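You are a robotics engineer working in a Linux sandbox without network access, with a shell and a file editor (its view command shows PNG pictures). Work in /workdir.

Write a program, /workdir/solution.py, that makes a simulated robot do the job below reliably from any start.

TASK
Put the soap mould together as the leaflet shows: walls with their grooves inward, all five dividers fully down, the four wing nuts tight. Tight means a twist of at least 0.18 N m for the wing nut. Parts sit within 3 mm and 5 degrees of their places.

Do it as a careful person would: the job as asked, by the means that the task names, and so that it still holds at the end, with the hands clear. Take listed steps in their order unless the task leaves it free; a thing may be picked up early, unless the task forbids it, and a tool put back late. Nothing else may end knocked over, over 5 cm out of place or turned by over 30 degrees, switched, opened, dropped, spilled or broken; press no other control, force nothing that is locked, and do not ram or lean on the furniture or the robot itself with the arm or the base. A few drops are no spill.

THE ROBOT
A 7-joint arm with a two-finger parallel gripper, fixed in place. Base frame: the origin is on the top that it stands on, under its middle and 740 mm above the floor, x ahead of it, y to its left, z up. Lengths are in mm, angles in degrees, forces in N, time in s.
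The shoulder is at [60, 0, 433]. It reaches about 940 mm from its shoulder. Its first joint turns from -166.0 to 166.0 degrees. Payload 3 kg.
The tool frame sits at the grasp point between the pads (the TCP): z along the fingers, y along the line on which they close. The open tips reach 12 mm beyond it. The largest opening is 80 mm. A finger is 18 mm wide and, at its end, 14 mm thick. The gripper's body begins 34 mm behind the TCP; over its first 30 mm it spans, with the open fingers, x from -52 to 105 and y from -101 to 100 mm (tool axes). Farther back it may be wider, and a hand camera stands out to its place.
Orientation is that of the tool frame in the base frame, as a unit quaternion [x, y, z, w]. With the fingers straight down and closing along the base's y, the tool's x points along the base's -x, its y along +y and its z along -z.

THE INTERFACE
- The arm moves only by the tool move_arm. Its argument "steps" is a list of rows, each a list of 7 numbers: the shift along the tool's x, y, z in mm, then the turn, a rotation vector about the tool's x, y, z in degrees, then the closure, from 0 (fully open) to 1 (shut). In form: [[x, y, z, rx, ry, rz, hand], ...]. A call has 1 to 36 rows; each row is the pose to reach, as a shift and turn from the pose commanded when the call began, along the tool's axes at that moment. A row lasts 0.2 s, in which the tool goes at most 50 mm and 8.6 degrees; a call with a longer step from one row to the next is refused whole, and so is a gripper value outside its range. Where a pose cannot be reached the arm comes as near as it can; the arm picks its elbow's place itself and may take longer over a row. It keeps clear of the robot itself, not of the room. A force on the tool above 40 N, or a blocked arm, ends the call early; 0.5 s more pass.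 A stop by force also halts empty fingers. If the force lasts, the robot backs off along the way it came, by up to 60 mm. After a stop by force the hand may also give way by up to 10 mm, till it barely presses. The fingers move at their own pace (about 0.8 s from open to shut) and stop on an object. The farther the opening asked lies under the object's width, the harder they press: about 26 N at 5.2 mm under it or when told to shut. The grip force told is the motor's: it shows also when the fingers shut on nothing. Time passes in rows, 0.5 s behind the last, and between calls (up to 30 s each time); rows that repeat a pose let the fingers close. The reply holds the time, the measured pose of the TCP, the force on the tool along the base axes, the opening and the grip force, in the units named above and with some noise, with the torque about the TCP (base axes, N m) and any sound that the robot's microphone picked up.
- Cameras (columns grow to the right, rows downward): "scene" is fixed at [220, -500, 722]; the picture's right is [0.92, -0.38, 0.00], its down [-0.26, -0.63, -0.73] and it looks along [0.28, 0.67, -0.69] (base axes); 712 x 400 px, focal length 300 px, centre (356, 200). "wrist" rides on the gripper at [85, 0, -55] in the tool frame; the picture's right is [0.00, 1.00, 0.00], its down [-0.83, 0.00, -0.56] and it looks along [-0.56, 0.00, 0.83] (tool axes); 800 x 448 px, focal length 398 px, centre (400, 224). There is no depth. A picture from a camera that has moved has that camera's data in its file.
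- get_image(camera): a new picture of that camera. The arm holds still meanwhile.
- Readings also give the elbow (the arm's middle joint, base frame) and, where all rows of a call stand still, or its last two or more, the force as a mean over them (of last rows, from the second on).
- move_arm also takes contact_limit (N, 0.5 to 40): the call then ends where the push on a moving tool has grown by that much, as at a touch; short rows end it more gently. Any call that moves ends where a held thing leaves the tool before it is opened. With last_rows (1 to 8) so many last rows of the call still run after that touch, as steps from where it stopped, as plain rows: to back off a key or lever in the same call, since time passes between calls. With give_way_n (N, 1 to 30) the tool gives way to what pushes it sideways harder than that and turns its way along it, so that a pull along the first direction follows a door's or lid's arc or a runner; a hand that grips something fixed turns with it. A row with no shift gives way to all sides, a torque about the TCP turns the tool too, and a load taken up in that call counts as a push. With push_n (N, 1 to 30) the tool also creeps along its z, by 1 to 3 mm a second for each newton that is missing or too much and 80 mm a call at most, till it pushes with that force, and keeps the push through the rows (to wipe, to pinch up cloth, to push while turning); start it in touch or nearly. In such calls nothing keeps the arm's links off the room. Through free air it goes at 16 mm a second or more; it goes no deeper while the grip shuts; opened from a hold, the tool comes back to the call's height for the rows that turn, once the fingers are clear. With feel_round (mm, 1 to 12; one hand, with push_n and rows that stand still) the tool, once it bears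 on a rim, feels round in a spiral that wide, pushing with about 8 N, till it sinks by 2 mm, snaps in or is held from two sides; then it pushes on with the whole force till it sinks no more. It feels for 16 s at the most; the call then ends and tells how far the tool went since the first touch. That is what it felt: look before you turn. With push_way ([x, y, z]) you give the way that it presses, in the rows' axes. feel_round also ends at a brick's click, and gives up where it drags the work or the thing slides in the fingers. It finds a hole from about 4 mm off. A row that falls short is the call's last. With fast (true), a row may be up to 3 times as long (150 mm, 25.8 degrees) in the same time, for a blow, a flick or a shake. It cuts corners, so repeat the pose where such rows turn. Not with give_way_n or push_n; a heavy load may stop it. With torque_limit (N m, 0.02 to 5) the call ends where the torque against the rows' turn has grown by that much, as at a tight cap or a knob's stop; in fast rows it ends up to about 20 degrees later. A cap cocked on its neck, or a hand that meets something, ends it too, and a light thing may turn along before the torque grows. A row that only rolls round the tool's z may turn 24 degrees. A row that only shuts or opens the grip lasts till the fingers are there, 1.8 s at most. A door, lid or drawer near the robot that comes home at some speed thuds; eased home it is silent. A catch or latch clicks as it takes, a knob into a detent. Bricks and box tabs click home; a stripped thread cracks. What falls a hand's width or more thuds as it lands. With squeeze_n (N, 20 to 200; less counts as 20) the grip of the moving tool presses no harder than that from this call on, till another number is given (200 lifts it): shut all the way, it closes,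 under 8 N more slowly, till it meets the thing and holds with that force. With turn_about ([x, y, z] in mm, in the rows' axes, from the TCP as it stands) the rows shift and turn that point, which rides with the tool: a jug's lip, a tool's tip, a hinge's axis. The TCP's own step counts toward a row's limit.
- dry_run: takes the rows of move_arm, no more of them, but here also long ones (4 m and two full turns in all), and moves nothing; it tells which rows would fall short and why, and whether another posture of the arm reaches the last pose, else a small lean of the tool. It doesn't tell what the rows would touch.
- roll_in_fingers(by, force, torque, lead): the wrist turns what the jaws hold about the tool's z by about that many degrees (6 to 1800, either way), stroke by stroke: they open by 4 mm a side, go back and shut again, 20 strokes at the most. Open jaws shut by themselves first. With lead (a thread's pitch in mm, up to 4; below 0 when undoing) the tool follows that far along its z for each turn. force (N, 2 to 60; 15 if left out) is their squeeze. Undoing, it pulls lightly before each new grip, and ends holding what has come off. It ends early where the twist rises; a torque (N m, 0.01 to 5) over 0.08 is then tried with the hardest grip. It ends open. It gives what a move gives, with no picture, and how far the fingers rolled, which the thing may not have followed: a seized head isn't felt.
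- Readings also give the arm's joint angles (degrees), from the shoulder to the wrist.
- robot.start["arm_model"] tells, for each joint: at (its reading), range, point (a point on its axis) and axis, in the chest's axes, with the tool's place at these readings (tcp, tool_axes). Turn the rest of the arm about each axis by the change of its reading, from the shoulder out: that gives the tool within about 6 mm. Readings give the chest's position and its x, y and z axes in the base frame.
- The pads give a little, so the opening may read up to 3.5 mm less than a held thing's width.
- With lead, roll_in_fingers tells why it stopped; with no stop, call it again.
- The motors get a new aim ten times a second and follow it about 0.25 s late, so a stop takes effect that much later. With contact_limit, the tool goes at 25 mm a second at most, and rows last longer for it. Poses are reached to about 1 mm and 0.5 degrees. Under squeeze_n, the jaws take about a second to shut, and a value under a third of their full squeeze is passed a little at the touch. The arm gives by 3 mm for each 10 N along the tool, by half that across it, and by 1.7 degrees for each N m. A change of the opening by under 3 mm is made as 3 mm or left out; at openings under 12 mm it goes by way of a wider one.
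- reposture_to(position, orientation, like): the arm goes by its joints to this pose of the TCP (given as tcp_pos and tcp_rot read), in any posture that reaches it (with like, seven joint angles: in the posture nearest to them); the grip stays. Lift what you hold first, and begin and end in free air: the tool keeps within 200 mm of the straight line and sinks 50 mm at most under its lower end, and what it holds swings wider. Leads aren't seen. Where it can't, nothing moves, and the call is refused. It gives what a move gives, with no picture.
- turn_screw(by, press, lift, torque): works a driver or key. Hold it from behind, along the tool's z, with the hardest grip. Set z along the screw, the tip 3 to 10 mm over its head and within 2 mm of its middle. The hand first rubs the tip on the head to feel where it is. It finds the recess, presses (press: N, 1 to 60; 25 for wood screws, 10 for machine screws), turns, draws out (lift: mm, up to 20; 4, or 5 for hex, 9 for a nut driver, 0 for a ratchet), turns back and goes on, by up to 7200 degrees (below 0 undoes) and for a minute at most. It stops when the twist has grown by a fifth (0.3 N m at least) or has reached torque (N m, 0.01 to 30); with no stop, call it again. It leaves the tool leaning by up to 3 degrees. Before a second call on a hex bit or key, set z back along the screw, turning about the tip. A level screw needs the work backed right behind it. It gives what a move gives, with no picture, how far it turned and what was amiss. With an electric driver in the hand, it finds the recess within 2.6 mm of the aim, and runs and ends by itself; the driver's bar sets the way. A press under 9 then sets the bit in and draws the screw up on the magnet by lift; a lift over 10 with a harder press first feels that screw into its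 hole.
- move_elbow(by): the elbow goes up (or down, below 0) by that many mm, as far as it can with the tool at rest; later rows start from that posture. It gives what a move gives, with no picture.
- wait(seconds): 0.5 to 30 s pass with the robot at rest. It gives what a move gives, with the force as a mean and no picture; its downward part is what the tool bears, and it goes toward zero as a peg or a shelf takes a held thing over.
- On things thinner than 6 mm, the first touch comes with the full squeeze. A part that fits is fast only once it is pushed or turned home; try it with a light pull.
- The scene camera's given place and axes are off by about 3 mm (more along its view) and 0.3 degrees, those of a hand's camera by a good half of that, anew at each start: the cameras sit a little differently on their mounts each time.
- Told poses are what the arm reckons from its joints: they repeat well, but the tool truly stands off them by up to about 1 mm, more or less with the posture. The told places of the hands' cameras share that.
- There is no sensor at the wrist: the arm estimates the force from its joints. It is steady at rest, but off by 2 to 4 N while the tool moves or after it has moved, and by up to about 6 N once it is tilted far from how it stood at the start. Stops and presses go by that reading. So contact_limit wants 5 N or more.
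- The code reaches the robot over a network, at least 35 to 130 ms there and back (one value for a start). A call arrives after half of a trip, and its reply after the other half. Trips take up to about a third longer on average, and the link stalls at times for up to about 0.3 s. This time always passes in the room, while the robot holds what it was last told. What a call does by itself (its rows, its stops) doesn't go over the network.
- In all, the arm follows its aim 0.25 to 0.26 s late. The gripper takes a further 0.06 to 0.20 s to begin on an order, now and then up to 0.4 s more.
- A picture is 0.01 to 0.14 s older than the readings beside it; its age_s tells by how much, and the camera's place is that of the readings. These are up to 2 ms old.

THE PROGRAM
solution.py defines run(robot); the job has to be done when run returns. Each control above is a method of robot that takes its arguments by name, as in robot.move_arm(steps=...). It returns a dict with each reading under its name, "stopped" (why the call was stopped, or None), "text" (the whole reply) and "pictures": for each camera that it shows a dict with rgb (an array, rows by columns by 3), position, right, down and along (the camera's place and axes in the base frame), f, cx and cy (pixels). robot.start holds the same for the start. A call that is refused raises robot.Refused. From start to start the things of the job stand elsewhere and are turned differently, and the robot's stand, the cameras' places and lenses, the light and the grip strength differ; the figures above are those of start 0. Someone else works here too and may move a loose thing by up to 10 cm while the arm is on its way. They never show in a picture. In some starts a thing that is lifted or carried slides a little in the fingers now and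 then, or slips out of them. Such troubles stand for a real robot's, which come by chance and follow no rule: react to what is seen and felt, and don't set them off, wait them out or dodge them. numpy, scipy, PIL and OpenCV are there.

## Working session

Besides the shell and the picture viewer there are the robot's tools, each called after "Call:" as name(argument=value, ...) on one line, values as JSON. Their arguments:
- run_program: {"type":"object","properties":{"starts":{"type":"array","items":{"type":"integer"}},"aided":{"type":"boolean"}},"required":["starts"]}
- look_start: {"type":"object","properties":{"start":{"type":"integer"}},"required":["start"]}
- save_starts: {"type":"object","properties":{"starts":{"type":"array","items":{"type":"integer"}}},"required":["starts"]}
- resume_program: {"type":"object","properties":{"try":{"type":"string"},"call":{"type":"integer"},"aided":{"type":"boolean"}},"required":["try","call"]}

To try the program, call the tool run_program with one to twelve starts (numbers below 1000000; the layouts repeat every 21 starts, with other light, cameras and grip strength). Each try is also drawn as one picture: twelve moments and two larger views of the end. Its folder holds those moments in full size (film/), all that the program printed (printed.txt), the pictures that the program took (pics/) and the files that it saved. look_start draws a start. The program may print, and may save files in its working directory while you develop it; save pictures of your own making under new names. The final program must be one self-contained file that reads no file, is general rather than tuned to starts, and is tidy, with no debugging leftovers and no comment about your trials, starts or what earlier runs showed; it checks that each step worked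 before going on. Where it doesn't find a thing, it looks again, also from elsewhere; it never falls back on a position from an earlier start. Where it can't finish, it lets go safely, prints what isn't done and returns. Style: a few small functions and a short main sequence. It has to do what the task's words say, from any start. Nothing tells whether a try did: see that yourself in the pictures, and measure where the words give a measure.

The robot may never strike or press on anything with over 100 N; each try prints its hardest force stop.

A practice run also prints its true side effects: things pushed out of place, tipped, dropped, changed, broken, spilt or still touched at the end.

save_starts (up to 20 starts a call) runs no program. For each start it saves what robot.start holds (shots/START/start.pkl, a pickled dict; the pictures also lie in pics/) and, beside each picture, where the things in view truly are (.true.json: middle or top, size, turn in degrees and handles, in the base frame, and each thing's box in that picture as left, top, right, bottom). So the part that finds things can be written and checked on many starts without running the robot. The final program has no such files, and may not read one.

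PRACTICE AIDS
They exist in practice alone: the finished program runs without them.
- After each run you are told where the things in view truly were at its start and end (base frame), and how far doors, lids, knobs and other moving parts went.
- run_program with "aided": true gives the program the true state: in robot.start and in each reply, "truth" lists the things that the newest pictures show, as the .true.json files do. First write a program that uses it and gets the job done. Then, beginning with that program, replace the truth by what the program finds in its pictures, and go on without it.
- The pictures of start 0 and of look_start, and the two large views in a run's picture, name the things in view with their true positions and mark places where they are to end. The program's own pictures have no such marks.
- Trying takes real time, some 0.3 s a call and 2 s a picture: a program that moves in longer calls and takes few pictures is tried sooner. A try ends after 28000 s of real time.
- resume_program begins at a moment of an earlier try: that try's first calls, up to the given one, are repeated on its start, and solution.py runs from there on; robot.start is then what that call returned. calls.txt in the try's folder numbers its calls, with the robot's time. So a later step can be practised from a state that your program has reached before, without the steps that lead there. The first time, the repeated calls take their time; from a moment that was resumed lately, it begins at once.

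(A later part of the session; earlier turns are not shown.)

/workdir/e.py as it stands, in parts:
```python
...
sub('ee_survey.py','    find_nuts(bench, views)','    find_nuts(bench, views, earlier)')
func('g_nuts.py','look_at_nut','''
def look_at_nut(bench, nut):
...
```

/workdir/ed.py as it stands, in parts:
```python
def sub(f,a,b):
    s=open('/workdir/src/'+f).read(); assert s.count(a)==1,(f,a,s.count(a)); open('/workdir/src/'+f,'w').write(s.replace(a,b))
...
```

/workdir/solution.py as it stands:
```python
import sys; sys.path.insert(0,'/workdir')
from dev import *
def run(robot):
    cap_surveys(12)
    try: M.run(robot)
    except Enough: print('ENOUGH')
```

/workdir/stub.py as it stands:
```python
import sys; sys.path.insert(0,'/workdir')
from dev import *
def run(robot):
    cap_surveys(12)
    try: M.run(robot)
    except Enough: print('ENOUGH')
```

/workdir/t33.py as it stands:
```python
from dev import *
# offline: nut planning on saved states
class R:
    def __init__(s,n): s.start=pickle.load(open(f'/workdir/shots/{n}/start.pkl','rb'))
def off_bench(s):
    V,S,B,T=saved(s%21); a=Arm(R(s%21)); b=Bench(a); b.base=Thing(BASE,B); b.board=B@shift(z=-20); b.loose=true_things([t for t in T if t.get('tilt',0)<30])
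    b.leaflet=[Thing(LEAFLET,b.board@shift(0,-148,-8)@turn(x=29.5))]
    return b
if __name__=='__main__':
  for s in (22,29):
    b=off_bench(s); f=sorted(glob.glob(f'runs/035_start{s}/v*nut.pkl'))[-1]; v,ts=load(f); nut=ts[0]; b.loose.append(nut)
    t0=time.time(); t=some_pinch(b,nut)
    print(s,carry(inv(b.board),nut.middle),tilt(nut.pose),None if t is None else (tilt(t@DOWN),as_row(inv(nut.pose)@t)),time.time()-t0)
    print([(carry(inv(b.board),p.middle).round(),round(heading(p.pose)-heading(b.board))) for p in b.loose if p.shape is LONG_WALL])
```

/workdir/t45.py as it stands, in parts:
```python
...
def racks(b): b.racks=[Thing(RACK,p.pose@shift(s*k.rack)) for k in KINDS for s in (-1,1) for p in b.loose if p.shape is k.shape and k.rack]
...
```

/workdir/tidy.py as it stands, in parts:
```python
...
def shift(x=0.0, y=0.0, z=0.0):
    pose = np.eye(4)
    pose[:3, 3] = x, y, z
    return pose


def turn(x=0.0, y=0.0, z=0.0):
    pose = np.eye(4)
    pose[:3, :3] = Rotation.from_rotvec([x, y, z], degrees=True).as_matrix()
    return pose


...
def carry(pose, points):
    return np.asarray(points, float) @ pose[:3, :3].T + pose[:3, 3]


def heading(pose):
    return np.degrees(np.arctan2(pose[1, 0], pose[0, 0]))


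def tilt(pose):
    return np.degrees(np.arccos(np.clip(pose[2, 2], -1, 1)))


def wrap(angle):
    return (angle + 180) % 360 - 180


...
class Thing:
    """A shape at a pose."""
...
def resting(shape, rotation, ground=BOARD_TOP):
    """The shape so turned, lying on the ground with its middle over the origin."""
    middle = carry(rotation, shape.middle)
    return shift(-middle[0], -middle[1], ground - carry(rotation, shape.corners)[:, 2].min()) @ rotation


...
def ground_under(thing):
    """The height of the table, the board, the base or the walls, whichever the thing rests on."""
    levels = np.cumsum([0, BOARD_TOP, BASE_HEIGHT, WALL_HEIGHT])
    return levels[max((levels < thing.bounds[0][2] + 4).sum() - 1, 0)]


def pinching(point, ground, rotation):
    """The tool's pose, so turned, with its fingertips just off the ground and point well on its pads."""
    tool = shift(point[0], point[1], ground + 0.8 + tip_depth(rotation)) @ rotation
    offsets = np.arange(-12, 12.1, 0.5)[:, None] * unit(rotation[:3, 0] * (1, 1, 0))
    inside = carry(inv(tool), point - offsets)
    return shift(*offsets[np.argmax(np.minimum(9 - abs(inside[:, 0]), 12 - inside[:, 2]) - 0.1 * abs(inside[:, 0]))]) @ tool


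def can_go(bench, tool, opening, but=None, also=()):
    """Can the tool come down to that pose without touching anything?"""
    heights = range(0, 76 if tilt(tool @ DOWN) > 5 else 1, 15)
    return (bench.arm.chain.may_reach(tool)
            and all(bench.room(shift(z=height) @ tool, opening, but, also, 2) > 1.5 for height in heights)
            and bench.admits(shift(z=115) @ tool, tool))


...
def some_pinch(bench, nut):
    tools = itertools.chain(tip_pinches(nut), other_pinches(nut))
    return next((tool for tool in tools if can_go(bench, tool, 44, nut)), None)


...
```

```bash
cd /workdir; sed -n 1560,1980p tidy.py
```

```text
                if thing is not part and thing.shape is not NUT and near(moved, thing, 35))
    return 2 * max(away - 720, 330 - away, 0) + 2 * outside.clip(0).sum() + crowd - norm(moved.middle - part.middle) / 2


def sweeps(bench, kind, part, flat):
    """Ways for the shut fingers to drag a flat part by its top, or to push a leaning one by its end: a pose and a shift."""
    end, along = kind.shape.corners[:, 0].max(), heading(part.pose)
    places = [slid(bench, part, along + yaw, far) for yaw in range(0, 360, 30 if flat else 180) for far in (40, 80)]
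    ways = [moved.middle - part.middle for moved in sorted(places, key=lambda moved: awkwardness(bench, part, moved))]
    nearer = -np.sign(part.pose[:2, 0] @ (part.middle[:2] - SHOULDER))
    for way in [way for way in ways if norm(way) > 12]:
        behind = -np.sign(way @ part.pose[:3, 0]) * (end + 20)
        xs = nearer * end * np.array([0.85, 0.4, 0, -0.4, -0.85]) if flat else [behind]
        sides = (bearing(part.middle), along + 90, along - 90)
        for x, z, lean, side, yaw in itertools.product(xs, (22, 10, 34), (0, 14, 27, 36), sides, (180, 0, 90, -90)):
            point = carry(part.pose, (x, 0, z)) + (0, 0, kind.thickness / 2 if flat else -4)
            rotation = turn(z=side) @ turn(y=-lean) @ turn(z=along - side + yaw) @ DOWN
            yield shift(*point) @ shift(z=tip_depth(rotation)) @ rotation, way * (1 if flat else 1 + 4 / norm(way))


def nudge(bench, kind, part):
    """Shifts a part that cannot be gripped where it is; returns whether there was a way to."""
    arm, flat = bench.arm, abs(part.pose[2, 1]) > 0.9
    for tool, way in sweeps(bench, kind, part, flat):
        if all(can_go(bench, shift(*way * share) @ tool, 0, part) for share in (0, 1, 0.33, 0.66)):
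            arm.jaws(0)
            arm.travel(shift(z=115) @ tool, bench.cruise)
            arm.go(shift(z=15) @ tool, contact_limit=8)
            arm.line(shift(z=-6 * flat) @ tool, step=3, contact_limit=5)
            press = {"push_n": 6, "push_way": (-arm.aim[2, :3]).tolist()} if flat else {}
            arm.follow([arm.aim] * 2 + straight(arm.aim, shift(*way) @ arm.aim, 5), contact_limit=14, **press)
            arm.shunned.append(tool)
            arm.go(shift(*-2 * unit(way)) @ shift(z=6) @ arm.pose, lifted(arm.pose, bench.cruise))
            survey(bench)
            return True
    return False


def place(bench, kind):
    """Puts one part of this kind in its place."""
    for _ in range(7):
        parts = sorted((part for part in bench.loose if part.shape is kind.shape),
                       key=lambda part: norm(part.middle - bench.base.middle))
        parts = [part for part in parts if stage(part.pose) == 1] or parts
        for part in parts:
            plan = plan_grasp(bench, kind, part)
            if plan:
                take(bench, kind, part, plan[0])
                insert(bench, kind, plan[1])
                return check_seated(bench, kind, plan[1])
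        parts.sort(key=lambda part: -tilt(part.pose))
        if not any(step(bench, kind, part) for step in (turn_over, nudge) for part in parts):
            break
    raise Trouble(f"a {kind.name} is missing or cannot be gripped")


# ---------------------------------------------------------------- wing nuts

WING_TIPS = np.array([0.0, 0.0, 11.5])
WING_SPAN = 32.0


def look_at_nut(bench, nut):
    """Measures the nut from close by; returns whether it is there."""
    others = [thing for thing in bench.things if thing is not nut]
    views = bench.look_round(nut.middle, 220, 3, nut)
    spots = views and specks(views, nut.middle, 40, nut.middle[2], others + bench.racks, 2)
    for spot in [spot for spot, _ in spots] + [nut.middle]:
        found, score = fit_nut(spot, views, others)
        if score > 0.36:
            nut.pose = found.pose
            return True
    return False


def upright_pinch(bench, nut):
    """The tool's pose that takes a standing nut by its wing tips beside the finished mould, or None."""
    also = [Thing(kind.shape, bench.base.pose @ seat) for kind in KINDS for seat in bench.free_seats(kind)]
    tools = [shift(*carry(nut.pose, (0, 0, 15.5))) @ turn(z=heading(nut.pose) + yaw) @ DOWN for yaw in (90, -90)]
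    tools.sort(key=lambda tool: -bench.room(tool, 44, nut, also))
    return next((tool for tool in tools if tilt(nut.pose) < 12 and can_go(bench, tool, 44, nut, also)), None)


def least_tilt(grip):
    """How near to upright a nut so held can come on the board, before the hand touches it."""
    return tilt(grip @ DOWN) - (35 if grip[2, 0] < 0 else 46)


def tip_pinches(nut, worst=180):
    """Tool poses that take a lying nut by its wing tips, those first that let it be stood up."""
    ways = [turn(z=heading(nut.pose) + yaw) @ DOWN @ turn(y=lean) for yaw in (90, -90) for lean in range(-34, 48, 3)]
    ways = [(least_tilt(inv(nut.pose) @ way), way) for way in ways]
    for least, way in sorted(ways, key=lambda pair: np.interp(pair[0], (22, 41, 85, 185), (0, 20, 20, 120))
                             + tilt(pair[1] @ DOWN) / 20):
        if least < worst and abs(nut.pose[2, 0]) < 0.26 and tilt(nut.pose) > 12:
            yield pinching(carry(nut.pose, WING_TIPS), ground_under(nut), way)


def other_pinches(nut):
    """Tool poses that take a nut across its boss or, in a tight place, in any other way."""
    yaws = sorted(range(0, 360, 15), key=lambda yaw: abs(wrap(2 * yaw)))
    for aside, lean, yaw in itertools.product((0, 5, -5), (0, 15, -15, 28, -28), yaws):
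        rotation = turn(z=heading(nut.pose) + yaw) @ DOWN @ turn(y=lean)
        yield pinching(carry(nut.pose, (0, 0, 6)) + aside * rotation[:3, 0], ground_under(nut), rotation)


def nut_places(bench, nut, yaws):
    """Free places on the board, turned from outward by the yaws; those near the nut and far from the edge first."""
    spots = [bench.board @ shift(x, y) for y in (135, 150, 165, 180) for x in range(-300, 301, 25)]
    spots = [spot for spot in spots
             if all(other.shape.depth(carry(inv(other.pose), spot[None, :3, 3]))[0] > 42
                    for other in bench.things + bench.racks)]
    costs = [norm(spot[:2, 3] - nut.middle[:2]) / 100 + abs((inv(bench.board) @ spot)[1, 3] - 145) / 25 for spot in spots]
    places = [(cost + extra, spot @ turn(z=90 + yaw)) for cost, spot in zip(costs, spots) for yaw, extra in yaws]
    return [place for _, place in sorted(places, key=lambda pair: pair[0])]


def standing_place(bench, nut):
    """A pose for the held nut from which it drops onto its foot, on a spot where it can be taken again; or None."""
    grip, side = bench.held.grip, np.sign(nut.pose[2, 1])
    places = nut_places(bench, nut, [(yaw, abs(abs(yaw) - 90) / 30) for yaw in range(-150, 181, 30)])
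    places = [place for place in places if tilt(nut.pose) > 12 or norm(place[:2, 3] - nut.middle[:2]) > 40]
    for angle in range(0, 41, 4):
        rest = resting(NUT, turn(x=side * angle), 1.5)
        tool = rest @ grip
        if min(tool[2, 3] - tip_depth(tool), carry(tool, HAND.corners)[:, 2].min() - 1) > 1:
            for place in places:
                nuts = (Thing(NUT, shift(*bench.board[:2, 1] * -3) @ place @ turn(z=yaw)) for yaw in (0, -15, 15))
                if can_go(bench, place @ tool, 46) and all(upright_pinch(bench, nut) is not None for nut in nuts):
                    return place @ rest
    return None


def lying_place(bench, nut, by_tips):
    """A pose for the held nut on a free spot, where the hand can lean well over it next time."""
    grip, places = bench.held.grip, nut_places(bench, nut, [(yaw, abs(yaw) / 30) for yaw in range(-150, 181, 30)])
    rotation = turn(z=-np.degrees(np.arctan2(nut.pose[1, 2], nut.pose[0, 2]))) @ shift(*-nut.pose[:3, 3]) @ nut.pose
    flat = resting(NUT, turn(z=90) @ turn(x=99), 0)
    for choosy, angle in itertools.product((True, False), (tilt(nut.pose) - 99, 20, 0) if by_tips else (0,)):
        rest = resting(NUT, turn(y=-angle) @ rotation, 1.5)
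        rest = shift(z=max(1.5 + tip_depth(rest @ grip) - (rest @ grip)[2, 3], 0)) @ rest
        for place in places:
            if can_go(bench, place @ rest @ grip, 46):
                if not choosy or any(can_go(bench, tool, 52) for tool in tip_pinches(Thing(NUT, place @ flat), 25)):
                    return place @ rest
    raise Trouble("no free spot for a wing nut")


def carry_low(bench, goal, via=()):
    """Carries the held nut to goal, by way of the points via and no higher than the things on the way need."""
    arm = bench.arm
    turns = [arm.aim] + arm.arc(goal)[0]
    corners = np.array([arm.aim[:2, 3], *via, goal[:2, 3]])
    marks = np.cumsum([0, *norm(np.diff(corners, axis=0), axis=1) + 1])
    shares, poses = np.linspace(0, 1, len(turns) + int(marks[-1] / 30) + 1), []
    for share in shares:
        index, rest = divmod(share * (len(turns) - 1), 1)
        poses.append(between(turns[int(index)], turns[min(int(index) + 1, len(turns) - 1)], rest))
        poses[-1][:3, 3] = *(np.interp(share * marks[-1], marks, values) for values in corners.T), 0
    for height in np.arange(min(arm.aim[2, 3], goal[2, 3]), CRUISE, 15):
        way = [shift(z=height) @ pose for pose in poses]
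        if all(bench.room(pose, arm.opening, margin=12) > 10 for pose in way) and arm.reaches(*way):
            arm.go(way[0])
            arm.go(*way[1:])
            return arm.go(goal, contact_limit=10)
    arm.travel(goal)


def see_nut(bench):
    """Measures how a nut sits that is held by its wing tips; returns the picture and the nut in it."""
    arm, held = bench.arm, bench.held
    view = arm.look()
    guesses = [Thing(NUT, view.tool @ inv(held.grip) @ shift(*WING_TIPS) @ turn(x=angle) @ shift(*-WING_TIPS))
               for angle in (0, 15, -15, 35, -35)]
    nut, score = ranked(guesses, [view], (2, 3, 3, 15, 5, 5), reaches=(10, 8, 6, 4, 3, 2, 2))[0]
    if score < 0.4 or arm.opening < WING_SPAN - 4:
        raise Trouble("a wing nut has slipped in the fingers")
    held.grip = inv(nut.pose) @ view.tool
    return view, nut


def some_pinch(bench, nut):
    tools = itertools.chain(tip_pinches(nut), other_pinches(nut))
    return next((tool for tool in tools if can_go(bench, tool, 44, nut)), None)


def turn_up(bench, nut, tool):
    """Takes a nut and sets it down on a free spot, standing if the hand can lean far enough."""
    pinch(bench, nut, tool, 44, True)
    pose = standing_place(bench, nut)
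    pose = lying_place(bench, nut, bench.arm.opening > WING_SPAN - 4) if pose is None else pose
    carry_low(bench, shift(z=20) @ pose @ bench.held.grip)
    return set_down(bench, pose)


def stand_nut(bench, nut):
    """Turns the nut until it stands where it can be taken from above; returns it so, or None if it is out of reach."""
    for _ in range(7):
        if not look_at_nut(bench, nut):
            raise Trouble("a wing nut is not where it was")
        if upright_pinch(bench, nut) is not None:
            return nut
        tool = some_pinch(bench, nut)
        if tool is None:
            return None
        nut = turn_up(bench, nut, tool)
    raise Trouble("a wing nut does not stand up")


def stand_nuts(bench):
    """Stands the nuts up while the walls are not yet in the hand's way."""
    for nut in sorted(bench.nuts, key=lambda nut: -carry(inv(bench.board), nut.middle)[1]):
        if upright_pinch(bench, nut) is None:
            stand_nut(bench, nut)


# ---------------------------------------------------------------- screwing

STROKE_END = 30.0
GRIP_HEIGHT = 15.5
NUDGES = box((0, -2.5, 2.5), (0, -2.5, 2.5), (0, -1.5))  # how screwing may have shifted and turned the mould


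class Spindle:
    """Poses of the tool on a stud's axis, by the angle that the arm's last joint has turned."""

    def __init__(self, bench, stud):
        self.arm, self.place = bench.arm, carry(bench.base.pose, (*stud, WALL_HEIGHT + GRIP_HEIGHT))
        self.side, self.angle = bearing(self.place), STROKE_END - 180

    def pose(self, angle):
        return shift(*self.place) @ turn(z=self.side - angle) @ DOWN

    def spin(self, angle, step, **options):
        """Turns the tool to that angle at the height where it is."""
        angles = np.linspace(self.angle, angle, int(abs(angle - self.angle) / step) + 2)[1:]
        rise = shift(z=self.arm.aim[2, 3] - self.place[2])
        stopped = self.arm.follow([rise @ self.pose(between) for between in angles], **options)
        middle = (self.angle + angle) / 2
        self.angle = middle + as_row(inv(self.pose(middle)) @ self.arm.pose)[5]
        return stopped


def start_nut(bench, stud):
    """Sets the held nut over the stud and starts it on the thread."""
    arm, held = bench.arm, bench.held
    spindle = Spindle(bench, stud)
    yaw = heading(spindle.pose(spindle.angle) @ inv(held.grip)) - heading(bench.base.pose)
    seat = shift(*stud) @ turn(z=yaw)
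    beside = bench.base.pose @ shift(0.45 * stud[0], 0, STUD_HEIGHT + 8) @ seat @ held.grip
    corner = carry(bench.base.pose, (1.45 * stud[0], carry(inv(bench.base.pose), arm.pose[:3, 3])[1], 0))
    if arm.reaches(beside):
        carry_low(bench, beside, [corner[:2]])
    for attempt in range(10):
        hover(bench, seat, STUD_HEIGHT + 8, see_nut)
        top = bench.base.pose @ shift(z=STUD_HEIGHT) @ spiral(attempt) @ seat @ held.grip
        arm.settle(shift(z=3) @ top, tolerance=0.3)
        arm.line(shift(z=-9) @ top, step=2, contact_limit=6)
        if arm.pose[2, 3] < top[2, 3] - 3.5:
            break
    else:
        raise Trouble("a wing nut does not go on its stud")
    nut = arm.pose @ inv(held.grip)
    arm.follow([nut @ turn(z=-angle) @ held.grip for angle in range(8, 161, 8)], push_n=4)
    bench.held = None
    bench.seated.append((NUT, inv(bench.base.pose) @ arm.pose @ inv(held.grip)))
    arm.jaws(44)
    arm.go(shift(z=30) @ arm.aim)


def nut_on(bench, stud):
    """Looks at the nut on a stud; returns its pose on the base."""
    arm, spindle = bench.arm, Spindle(bench, stud)
    others = [(shape, pose) for shape, pose in bench.seated if shape is not NUT or norm(pose[:2, 3] - stud) > 10]
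    for side, angle in enumerate((0, -90, -150)):
        if side or norm(arm.pose[:2, 3] - spindle.place[:2]) > 10:
            arm.travel(shift(z=40) @ spindle.pose(angle))
        view, old = arm.look(), bench.base.pose
        poses = [old @ shift(*stud) @ shift(x, y) @ turn(z=yaw) @ inv(shift(*stud)) for x, y, yaw in NUDGES]
        if bench.refit_mould([view]) < 0.52 and bench.refit_mould([view], poses=poses) < 0.36:
            bench.base.pose = old
            raise Trouble("the mould is not where it was")
        guesses = [Thing(NUT, bench.base.pose @ shift(*stud, WALL_HEIGHT + height) @ turn(z=yaw))
                   for height in (0, 3.5, 7) for yaw in range(0, 180, 15)]
        mould = [bench.base] + [Thing(shape, bench.base.pose @ pose) for shape, pose in others]
        nut, score = ranked(guesses, [view], (0.5, 0.5, 3, 1, 1, 15), mould, (8, 6, 4, 3, 2, 2))[0]
        if score > 0.36:
            bench.seated = others + [(NUT, inv(bench.base.pose) @ nut.pose)]
            return bench.seated[-1][1]
    bench.seated = others
    raise Trouble("a wing nut is not on its stud")


def feels_tight(spindle):
    """Turns on in small steps, until the twist is clearly high or clearly low."""
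    twists = []
    while spindle.angle < STROKE_END + 70:
        spindle.spin(spindle.angle + 4, 5)
        twists.append(spindle.arm.reply["torque"][2])
        if len(twists) > 1 and (np.mean(twists[-2:]) < 0.17 or np.mean(twists[-2:]) > 0.6):
            break
        if len(twists) > 3 and np.mean(twists[-4:]) > 0.42:
            break
    return len(twists) > 1 and np.mean(twists[-2:]) > 0.33


def tighten(bench, stud):
    """Screws the nut down by half turns, with the fingers across its boss and between its wings."""
    arm, nut = bench.arm, nut_on(bench, stud)
    spindle = Spindle(bench, stud)
    phase = (spindle.side - heading(bench.base.pose @ nut) - STROKE_END) % 180 + STROKE_END - 180
    arm.travel(shift(z=30) @ spindle.pose(phase), 0)
    arm.go(spindle.pose(phase), contact_limit=8)
    spindle.angle = phase
    for _ in range(24):
        arm.jaws(0)
        if not 9 < arm.opening < 16:
            raise Trouble("the fingers missed a wing nut on its stud")
        tight = False
        while not tight and spindle.angle < STROKE_END - 2:
            tight = spindle.spin(STROKE_END, 10, torque_limit=0.35) and feels_tight(spindle)
        arm.jaws(42)
        if tight:
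            return arm.go(shift(z=30) @ arm.aim)
        arm.checked(spindle.spin(spindle.angle - 180, 22))
    raise Trouble("a wing nut does not get tight")


def fasten(bench, stud):
    """Puts a wing nut on the stud and tightens it."""
    if not any(shape is NUT and norm(pose[:2, 3] - stud) < 10 for shape, pose in bench.seated):
        place = carry(bench.base.pose, (*stud, 0))
        nuts = sorted(bench.nuts, key=lambda nut: norm(nut.middle - place) + tilt(nut.pose) * 5)
        nut = next(filter(None, (stand_nut(bench, nut) for nut in nuts)), None)
        if nut is None:
            raise Trouble("a wing nut is missing or out of reach")
        pinch(bench, nut, upright_pinch(bench, nut), 44, False)
        start_nut(bench, stud)
    tighten(bench, stud)
    if nut_on(bench, stud)[2, 3] > WALL_HEIGHT + 2:
        raise Trouble("a wing nut is not down on the wall")


# ---------------------------------------------------------------- the job

def put_away(bench):
    """Sets down what the hand still holds."""
    arm, held = bench.arm, bench.held
    arm.line(lifted(arm.pose, 170))
    if held.shape is NUT:
        pose = lying_place(bench, Thing(NUT, arm.pose @ inv(held.grip)), False)
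        arm.travel(shift(z=115) @ pose @ held.grip)
        set_down(bench, pose)
    else:
        put_aside(bench, next(kind for kind in KINDS if kind.shape is held.shape))


def let_go(bench):
    """Frees the hand and lifts it clear; a thing for which no free spot is found is lowered till it rests."""
    arm = bench.arm
    if bench.held and arm.opening > 1:
        try:
            put_away(bench)
        except Trouble:
            arm.line(shift(z=BOARD_TOP - arm.pose[2, 3]) @ arm.pose, step=5, contact_limit=8)
    bench.held = None
    arm.jaws(max(arm.opening + 12, 80 * (1 - arm.closure)))
    arm.line(lifted(arm.pose, bench.cruise + 55))


def persist(bench, step, *arguments):
    """Does a step; after a mishap it looks over the bench and begins the step anew. Returns whether it worked."""
    for _ in range(6):
        try:
            if bench.muddled:
                let_go(bench)
                survey(bench)
                bench.muddled = False
            step(bench, *arguments)
            return True
        except (Trouble, bench.arm.robot.Refused) as trouble:
            bench.muddled, bench.trouble = True, trouble
    return False


def look_over(bench):
    """Checks from above that all parts still sit in their places."""
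    views = bench.look_round(bench.base.middle, 340, 2)
    bench.refit_mould(views)
    parts = bench.mould
    scores = [support(part, views, parts, 3) for part in parts]
    if min(scores) < 0.15:
        raise Trouble("a part is no longer in its place")


def assemble(bench):
    """Takes the leaflet's steps in their order; returns what is left undone."""
    persist(bench, stand_nuts)
    for index, kind in enumerate(KINDS):
        while bench.free_seats(kind):
            if not persist(bench, place, kind):
                return [f"the {kind.name}s" for kind in KINDS[index:]] + ["the wing nuts"]
    loose = sum(not persist(bench, fasten, stud) for stud in (STUDS[0], STUDS[3], STUDS[1], STUDS[2]))
    if loose:
        return [f"{loose} of the wing nuts"]
    return [] if persist(bench, look_over) else ["the last check"]


def run(robot):
    bench = Bench(Arm(robot))
    undone = assemble(bench)
    try:
        let_go(bench)
    except (Trouble, robot.Refused) as trouble:
        print(f"The hand is not clear: {trouble}.")
    print(f"Not done: {', '.join(undone)} ({bench.trouble})." if undone else "The mould is together.")
```

```bash
cd /workdir; cat t63.py; cat dev.py; cat summ3.py; nproc
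```

```text
from t45 import *
rng=np.random.default_rng(1)
for s in (3,4,8):
    b=off_bench(s); racks(b); b.loose=[]; b.seated=[(k.shape,q) for k in KINDS for q in k.seats]; out=[]
    for n in range(24):
        rest=NUT_RESTS[[1,2,3,4,5,0][n%6]]
        side=n%4; t=rng.uniform(-1,1); d=rng.uniform(0,10)
        nut=Thing(NUT,shift(z=-8)@b.board@turn(z=rng.uniform(0,360))@resting(NUT,rest))
        c=carry(inv(b.board)@nut.pose,NUT.corners)
        x,y=[(130*t,91+d-c[:,1].min()),(130*t,91+d-c[:,1].min()),(131+d-c[:,0].min(),90*t),(-131-d-c[:,0].max(),90*t)][side]
        nut.pose=b.board@shift(x,y)@inv(b.board)@nut.pose; b.loose=[nut]
        tool=some_pinch(b,nut); out.append((side,round(d),None if tool is None else round(tilt(tool@DOWN))))
    print(s,out,flush=True)
import pickle,sys,time,json,glob,os,importlib
import numpy as np,cv2
np.set_printoptions(precision=2,suppress=True,linewidth=170)
src=''.join(open(f).read() for f in sorted(glob.glob('/workdir/src/*.py')))
if not os.path.exists('/workdir/mould.py') or open('/workdir/mould.py').read()!=src: open('/workdir/mould.py','w').write(src)
sys.path.insert(0,'/workdir')
import mould as M
from mould import *
def overlay(view,things,sc=2,crop=None,others=()):
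    im=cv2.resize(view.rgb.astype(np.uint8)[...,::-1],None,fx=sc,fy=sc,interpolation=cv2.INTER_CUBIC)
    allpx=[]
    for t in things:
        pts,px,nm=view.edges(t,[o for o in list(things)+list(others) if o is not t])
        allpx.append(px)
        for p in px: cv2.circle(im,tuple(((p+.5)*sc*8-4).round().astype(int)),6,(0,255,0),-1,cv2.LINE_AA,3)
    if crop:
        c=(np.vstack(allpx).mean(0)*sc).astype(int) if len(np.vstack(allpx)) else np.array([400,224])*sc
        im=cv2.getRectSubPix(im,(crop,crop),(float(c[0]),float(c[1])))
    return im
def sheet(ims,cols,name='/workdir/pics/a.png'):
    h=max(i.shape[0] for i in ims); w=max(i.shape[1] for i in ims)
    out=np.zeros((h*((len(ims)+cols-1)//cols),w*cols,3),np.uint8)
    for k,i in enumerate(ims): out[(k//cols)*h:(k//cols)*h+i.shape[0],(k%cols)*w:(k%cols)*w+i.shape[1]]=i
    cv2.imwrite(name,out)
MOUNT0=shift(85,0,-55.3)@turn(y=-34.2)@turn(z=90)
def mkview(r,mount=MOUNT0):
    p=r['pictures']['wrist']; tool=camera_pose(p)@inv(MOUNT0); tool[:3,3]=r['tcp_pos']
    return View(p,tool,mount,r['opening'])
def bundle(views,things,slacks,reaches=(8,6,4,3,2,2,1.5,1.5),vs=(0.3,0.3,0.3,.03,.03,.03),ms=(3,3,3,.3,.3,.3),others=()):
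    n=6*(1+len(things)+len(views))
    sig=np.r_[ms,np.ravel(slacks),np.tile(vs,len(views))]+1e-4; total=np.zeros(n)
    for reach in reaches:
        A=np.diag(1/sig**2); b=-total/sig**2; res=[]
        for i,v in enumerate(views):
            for j,t in enumerate(things):
                pts,nm,off,w=observe(v,t,[o for o in list(things)+list(others) if o is not t],reach)
                if not len(pts): continue
                J=np.zeros((len(pts),n))
                J[:,:6]=-slopes(v,v.camera,carry(inv(v.camera)@t.pose,pts),nm)
                J[:,6+6*j:12+6*j]=slopes(v,t.pose,pts,nm)
                k=6*(1+len(things)+i)
                J[:,k:k+6]=-slopes(v,v.tool,carry(inv(v.tool)@t.pose,pts),nm)
                A+=J.T@(J*w[:,None]); b+=J.T@(w*off); res.append((w*off**2).sum()/w.sum() if w.sum()>0 else 0)
        d=np.linalg.solve(A,b); total+=d
        m=views[0].mount@twist(d[:6])
        for j,t in enumerate(things): t.pose=t.pose@twist(d[6+6*j:12+6*j])
        for i,v in enumerate(views):
            k=6*(1+len(things)+i); v.mount=m; v.tool=v.tool@twist(d[k:k+6])
    return total.reshape(-1,6),np.sqrt(np.diag(inv(A))).reshape(-1,6),np.sqrt(np.mean(res))
def truth_frame(s):
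    T=[t for c in ('scene','wrist') for t in json.load(open(f'/workdir/shots/{s}/pics/000_{c}.true.json'))['things']]
    return frame_from(T),T
def frame_from(ts):
    ts=list({(t['name'],tuple(t['centre'])):t for t in ts}.values())
    ld=[t for t in ts if t['name']=='long divider']; cd=[t for t in ts if t['name']=='cross divider']
    yaw=(ld[0]['yaw']+90) if ld else (cd[0]['yaw']+180)
    R=turn(z=yaw)[:2,:2]
    b=[t for t in ts if t['name']=='mould base']
    if b: o=np.array(b[0]['centre'][:2])
    elif len(ld)==2: o=np.mean([t['centre'][:2] for t in ld],0)-R@[195.5,30]
    else: o=np.mean([t['centre'][:2] for t in cd],0)-R@[-255,61]
    return shift(*o,28)@turn(z=yaw)
def pack(v): return dict(jpg=cv2.imencode('.png',v.rgb.astype(np.uint8),[cv2.IMWRITE_PNG_COMPRESSION,1])[1],f=v.focal,cx=v.centre[0]+.5,cy=v.centre[1]+.5,tool=v.tool,mount=v.mount,opening=v.opening)
def unpack(d): return View({**d,'rgb':cv2.imdecode(d['jpg'],1)} if 'jpg' in d else d,d['tool'],d['mount'],d['opening'])
def saved(s):
    D=pickle.load(open(f'/workdir/runs/0{13 if s<11 else 14}_start{s}/survey.pkl','rb'))
    return [unpack(v) for v in D['views']],unpack(D['scene']),shift(z=2)@D['B'],D['truth']
SH={'long wall':LONG_WALL,'end wall':END_WALL,'long divider':LONG_DIVIDER,'cross divider':CROSS_DIVIDER}
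def true_things(T):
    return [Thing(SH[t['name']],shift(*t['centre'])@turn(z=t['yaw'])@shift(*-SH[t['name']].middle)) for t in T if t['name'] in SH]
NLOG=[0]
def log(*a,view=None,things=()):
    open('log.txt','a').write(('[%d] '%(NLOG[0]+1) if view is not None else '')+' '.join(('%.2f'%x if isinstance(x,float) else str(x)[:(16 if 'force on the tool changed' in str(x) else 300)]) for x in a)+'\n')
    if view is not None:
        NLOG[0]+=1
        pickle.dump((pack(view),[([k for k,v in vars(M).items() if v is t.shape][0],t.pose) for t in things]),open('v%03d_%s.pkl'%(NLOG[0],a[0]),'wb'))
M.log=log
def load(path):
    d,ts=pickle.load(open(path,'rb')); return unpack(d),[Thing(getattr(M,n),p) for n,p in ts]
def aided_bench(robot,s):
    a=Arm(robot); V,S,B,T=saved(s%21); b=Bench(a); b.base=Thing(BASE,B); b.loose=true_things([t for t in T if t.get('tilt',0)<30])
    b.leaflet=[Thing(LEAFLET,B@shift(0,-148,-28)@turn(x=29.5))]
    a.line(lifted(a.pose,400)); views=[]
    for x,y,yw,lean in ((150,60,0,20),(60,60,180,15),(20,60,90,0),(-60,60,-60,10)):
        a.travel(a.facing(carry(B,(x,y,0)),290,heading(B)+yw,lean)); views.append(a.look())
    a.mount=calibrate(views,[b.base],[(5,5,.3,.05,.05,2)]); print('mount',as_row(inv(a.told_mount)@a.mount))
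    return b,T
class Resumed:
    def __init__(s,robot,n):
        s.r=robot; st=pickle.load(open(f'/workdir/shots/{n%21}/start.pkl','rb'))
        s.start={**robot.start,**{k:st[k] for k in ('arm_model','chest position','chest axes')},'pictures':robot.get_image(camera='wrist')['pictures']}
    def __getattr__(s,n): return getattr(s.r,n)
def layout(robot):
    return int(np.argmin([norm(np.array(pickle.load(open(f'/workdir/shots/{n}/start.pkl','rb'))['tcp_pos'])-robot.start['tcp_pos']) for n in range(21)]))
class Enough(Exception): pass
def cap_surveys(n):
    s0=M.survey; left=[n]
    def survey(b):
        left[0]-=1
        if left[0]<0: raise Enough()
        s0(b)
    M.survey=survey
import sys,glob,re
for d in sorted(glob.glob(f'runs/{sys.argv[1]}_start*'),key=lambda d:int(d.split('start')[1])):
    L=open(d+'/log.txt').read().split('\n')
    picks=sum(l.startswith('pick') for l in L)
    downs=''.join(l.split()[1] for l in L if l.startswith('down'))
    studs=''.join(l.split()[1] for l in L if l.startswith('stud'))
    lows=[l.split()[1].split('.')[0] if l.startswith('low') else 'X' for l in L if l.startswith(('low','NOT LOW'))]
    print('==',d[5:],'picks',picks,'downs',downs,'studs',studs,'tight',[int(l.split()[1]) for l in L if l.startswith('tight')],'low',' '.join(lows),'|',open(d+'/printed.txt').read()[-150:].strip())
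    for i,l in enumerate(L):
        if l.startswith(('TROUBLE','REPOST','STILL','NO PINCH','levelled')): print('   ',i+1,re.sub(r'the arm was stopped: stopped in row|; the commanded pose is now the measured one|TROUBLE ','',l)[:150])
2
```

```bash
cd /workdir; cat > t64.py <<'E'
from t45 import *
def other_pinches(nut):
    yaws = sorted(range(0, 360, 15), key=lambda yaw: abs(wrap(2 * yaw)))
    for aside, lean, yaw in itertools.product((0, 5, -5, 9, -9), (0, 15, -15, 28, -28, 40, -40), yaws):
        rotation = turn(z=heading(nut.pose) + yaw) @ DOWN @ turn(y=lean)
        yield pinching(carry(nut.pose, (0, 0, 6)) + aside * rotation[:3, 0], ground_under(nut), rotation)
import itertools
rng=np.random.default_rng(1)
for s in (3,4,8):
    b=off_bench(s); racks(b); b.loose=[]; b.seated=[(k.shape,q) for k in KINDS for q in k.seats]; out=[]
    for n in range(24):
        rest=NUT_RESTS[[1,2,3,4,5,0][n%6]]
        side=n%4; t=rng.uniform(-1,1); d=rng.uniform(0,10)
        nut=Thing(NUT,shift(z=-8)@b.board@turn(z=rng.uniform(0,360))@resting(NUT,rest))
        c=carry(inv(b.board)@nut.pose,NUT.corners)
        x,y=[(130*t,91+d-c[:,1].min()),(130*t,91+d-c[:,1].min()),(131+d-c[:,0].min(),90*t),(-131-d-c[:,0].max(),90*t)][side]
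        nut.pose=b.board@shift(x,y)@inv(b.board)@nut.pose; b.loose=[nut]
        tool=some_pinch(b,nut)
        if tool is None:
            t0=time.time()
            tool=next((t for t in other_pinches(nut) if can_go(b,t,44,nut)),None)
            out.append((side,round(d),None if tool is None else round(tilt(tool@DOWN)),round(time.time()-t0)))
    print(s,out,flush=True)
E
timeout 550 python t64.py
```

```text
3 [(3, 8, None, 1), (1, 1, 15, 1), (3, 5, 0, 1), (1, 2, 15, 1), (3, 6, 0, 1), (3, 5, None, 1), (3, 9, 0, 1), (0, 0, None, 1)]
4 [(3, 8, 0, 1), (2, 2, None, 1), (1, 7, 15, 1), (3, 5, None, 1), (2, 1, 15, 1), (2, 2, None, 1), (3, 3, None, 1), (3, 2, None, 1)]
8 [(3, 1, None, 1), (1, 4, None, 1), (3, 4, None, 1), (3, 10, None, 1), (1, 0, 40, 0), (3, 8, 0, 1), (1, 4, None, 1), (3, 8, 0, 1), (3, 5, None, 1)]
```

```bash
cd /workdir; python - <<'E'
from ed import *
sub('g_nuts','itertools.product((0, 5, -5), (0, 15, -15, 28, -28), yaws)','itertools.product((0, 5, -5, 7.5, -7.5), (0, 15, -15, 28, -28), yaws)')
E
cat ed.py; grep -n "7.5, -7.5" src/*.py; sed -i 's/cap_surveys(12)/cap_surveys(16)/' stub.py; cp stub.py solution.py; python -c "import dev"; python build.py
```

```text
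def sub(f,a,b):
    s=open('/workdir/src/'+f).read(); assert s.count(a)==1,(f,a,s.count(a)); open('/workdir/src/'+f,'w').write(s.replace(a,b))
def func(f,name,new):
    import re
    s=open('/workdir/src/'+f).read()
    m=re.search(r'^(def|class) '+name+r'\b.*?(?=^\S|\Z)',s[:0]+s,flags=re.S|re.M) 
    start=m.start(); n=re.search(r'\n\n\n(?=\S)',s[start:]); end=start+n.start() if n else len(s.rstrip('\n'))
    open('/workdir/src/'+f,'w').write(s[:start]+new.strip('\n')+s[end:])
1976 lines; over 125: []
Traceback (most recent call last):
  File "<stdin>", line 2, in <module>
  File "/workdir/ed.py", line 2, in sub
    s=open('/workdir/src/'+f).read(); assert s.count(a)==1,(f,a,s.count(a)); open('/workdir/src/'+f,'w').write(s.replace(a,b))
      ~~~~^^^^^^^^^^^^^^^^^^^
FileNotFoundError: [Errno 2] No such file or directory: '/workdir/src/g_nuts'
```

```bash
cd /workdir; python - <<'E'
from ed import *
sub('g_nuts.py','itertools.product((0, 5, -5), (0, 15, -15, 28, -28), yaws)','itertools.product((0, 5, -5, 7.5, -7.5), (0, 15, -15, 28, -28), yaws)')
E
grep -n "7.5, -7.5" src/*.py; python -c "import dev"; python build.py; cat solution.py; rm -rf src_052; cp -r src src_052; df -h /workdir | tail -1
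```

```text
src/g_nuts.py:49:    for aside, lean, yaw in itertools.product((0, 5, -5, 7.5, -7.5), (0, 15, -15, 28, -28), yaws):
1976 lines; over 125: []
import sys; sys.path.insert(0,'/workdir')
from dev import *
def run(robot):
    cap_surveys(16)
    try: M.run(robot)
    except Enough: print('ENOUGH')
/dev/vda        252G   12G   70G  14% /
```

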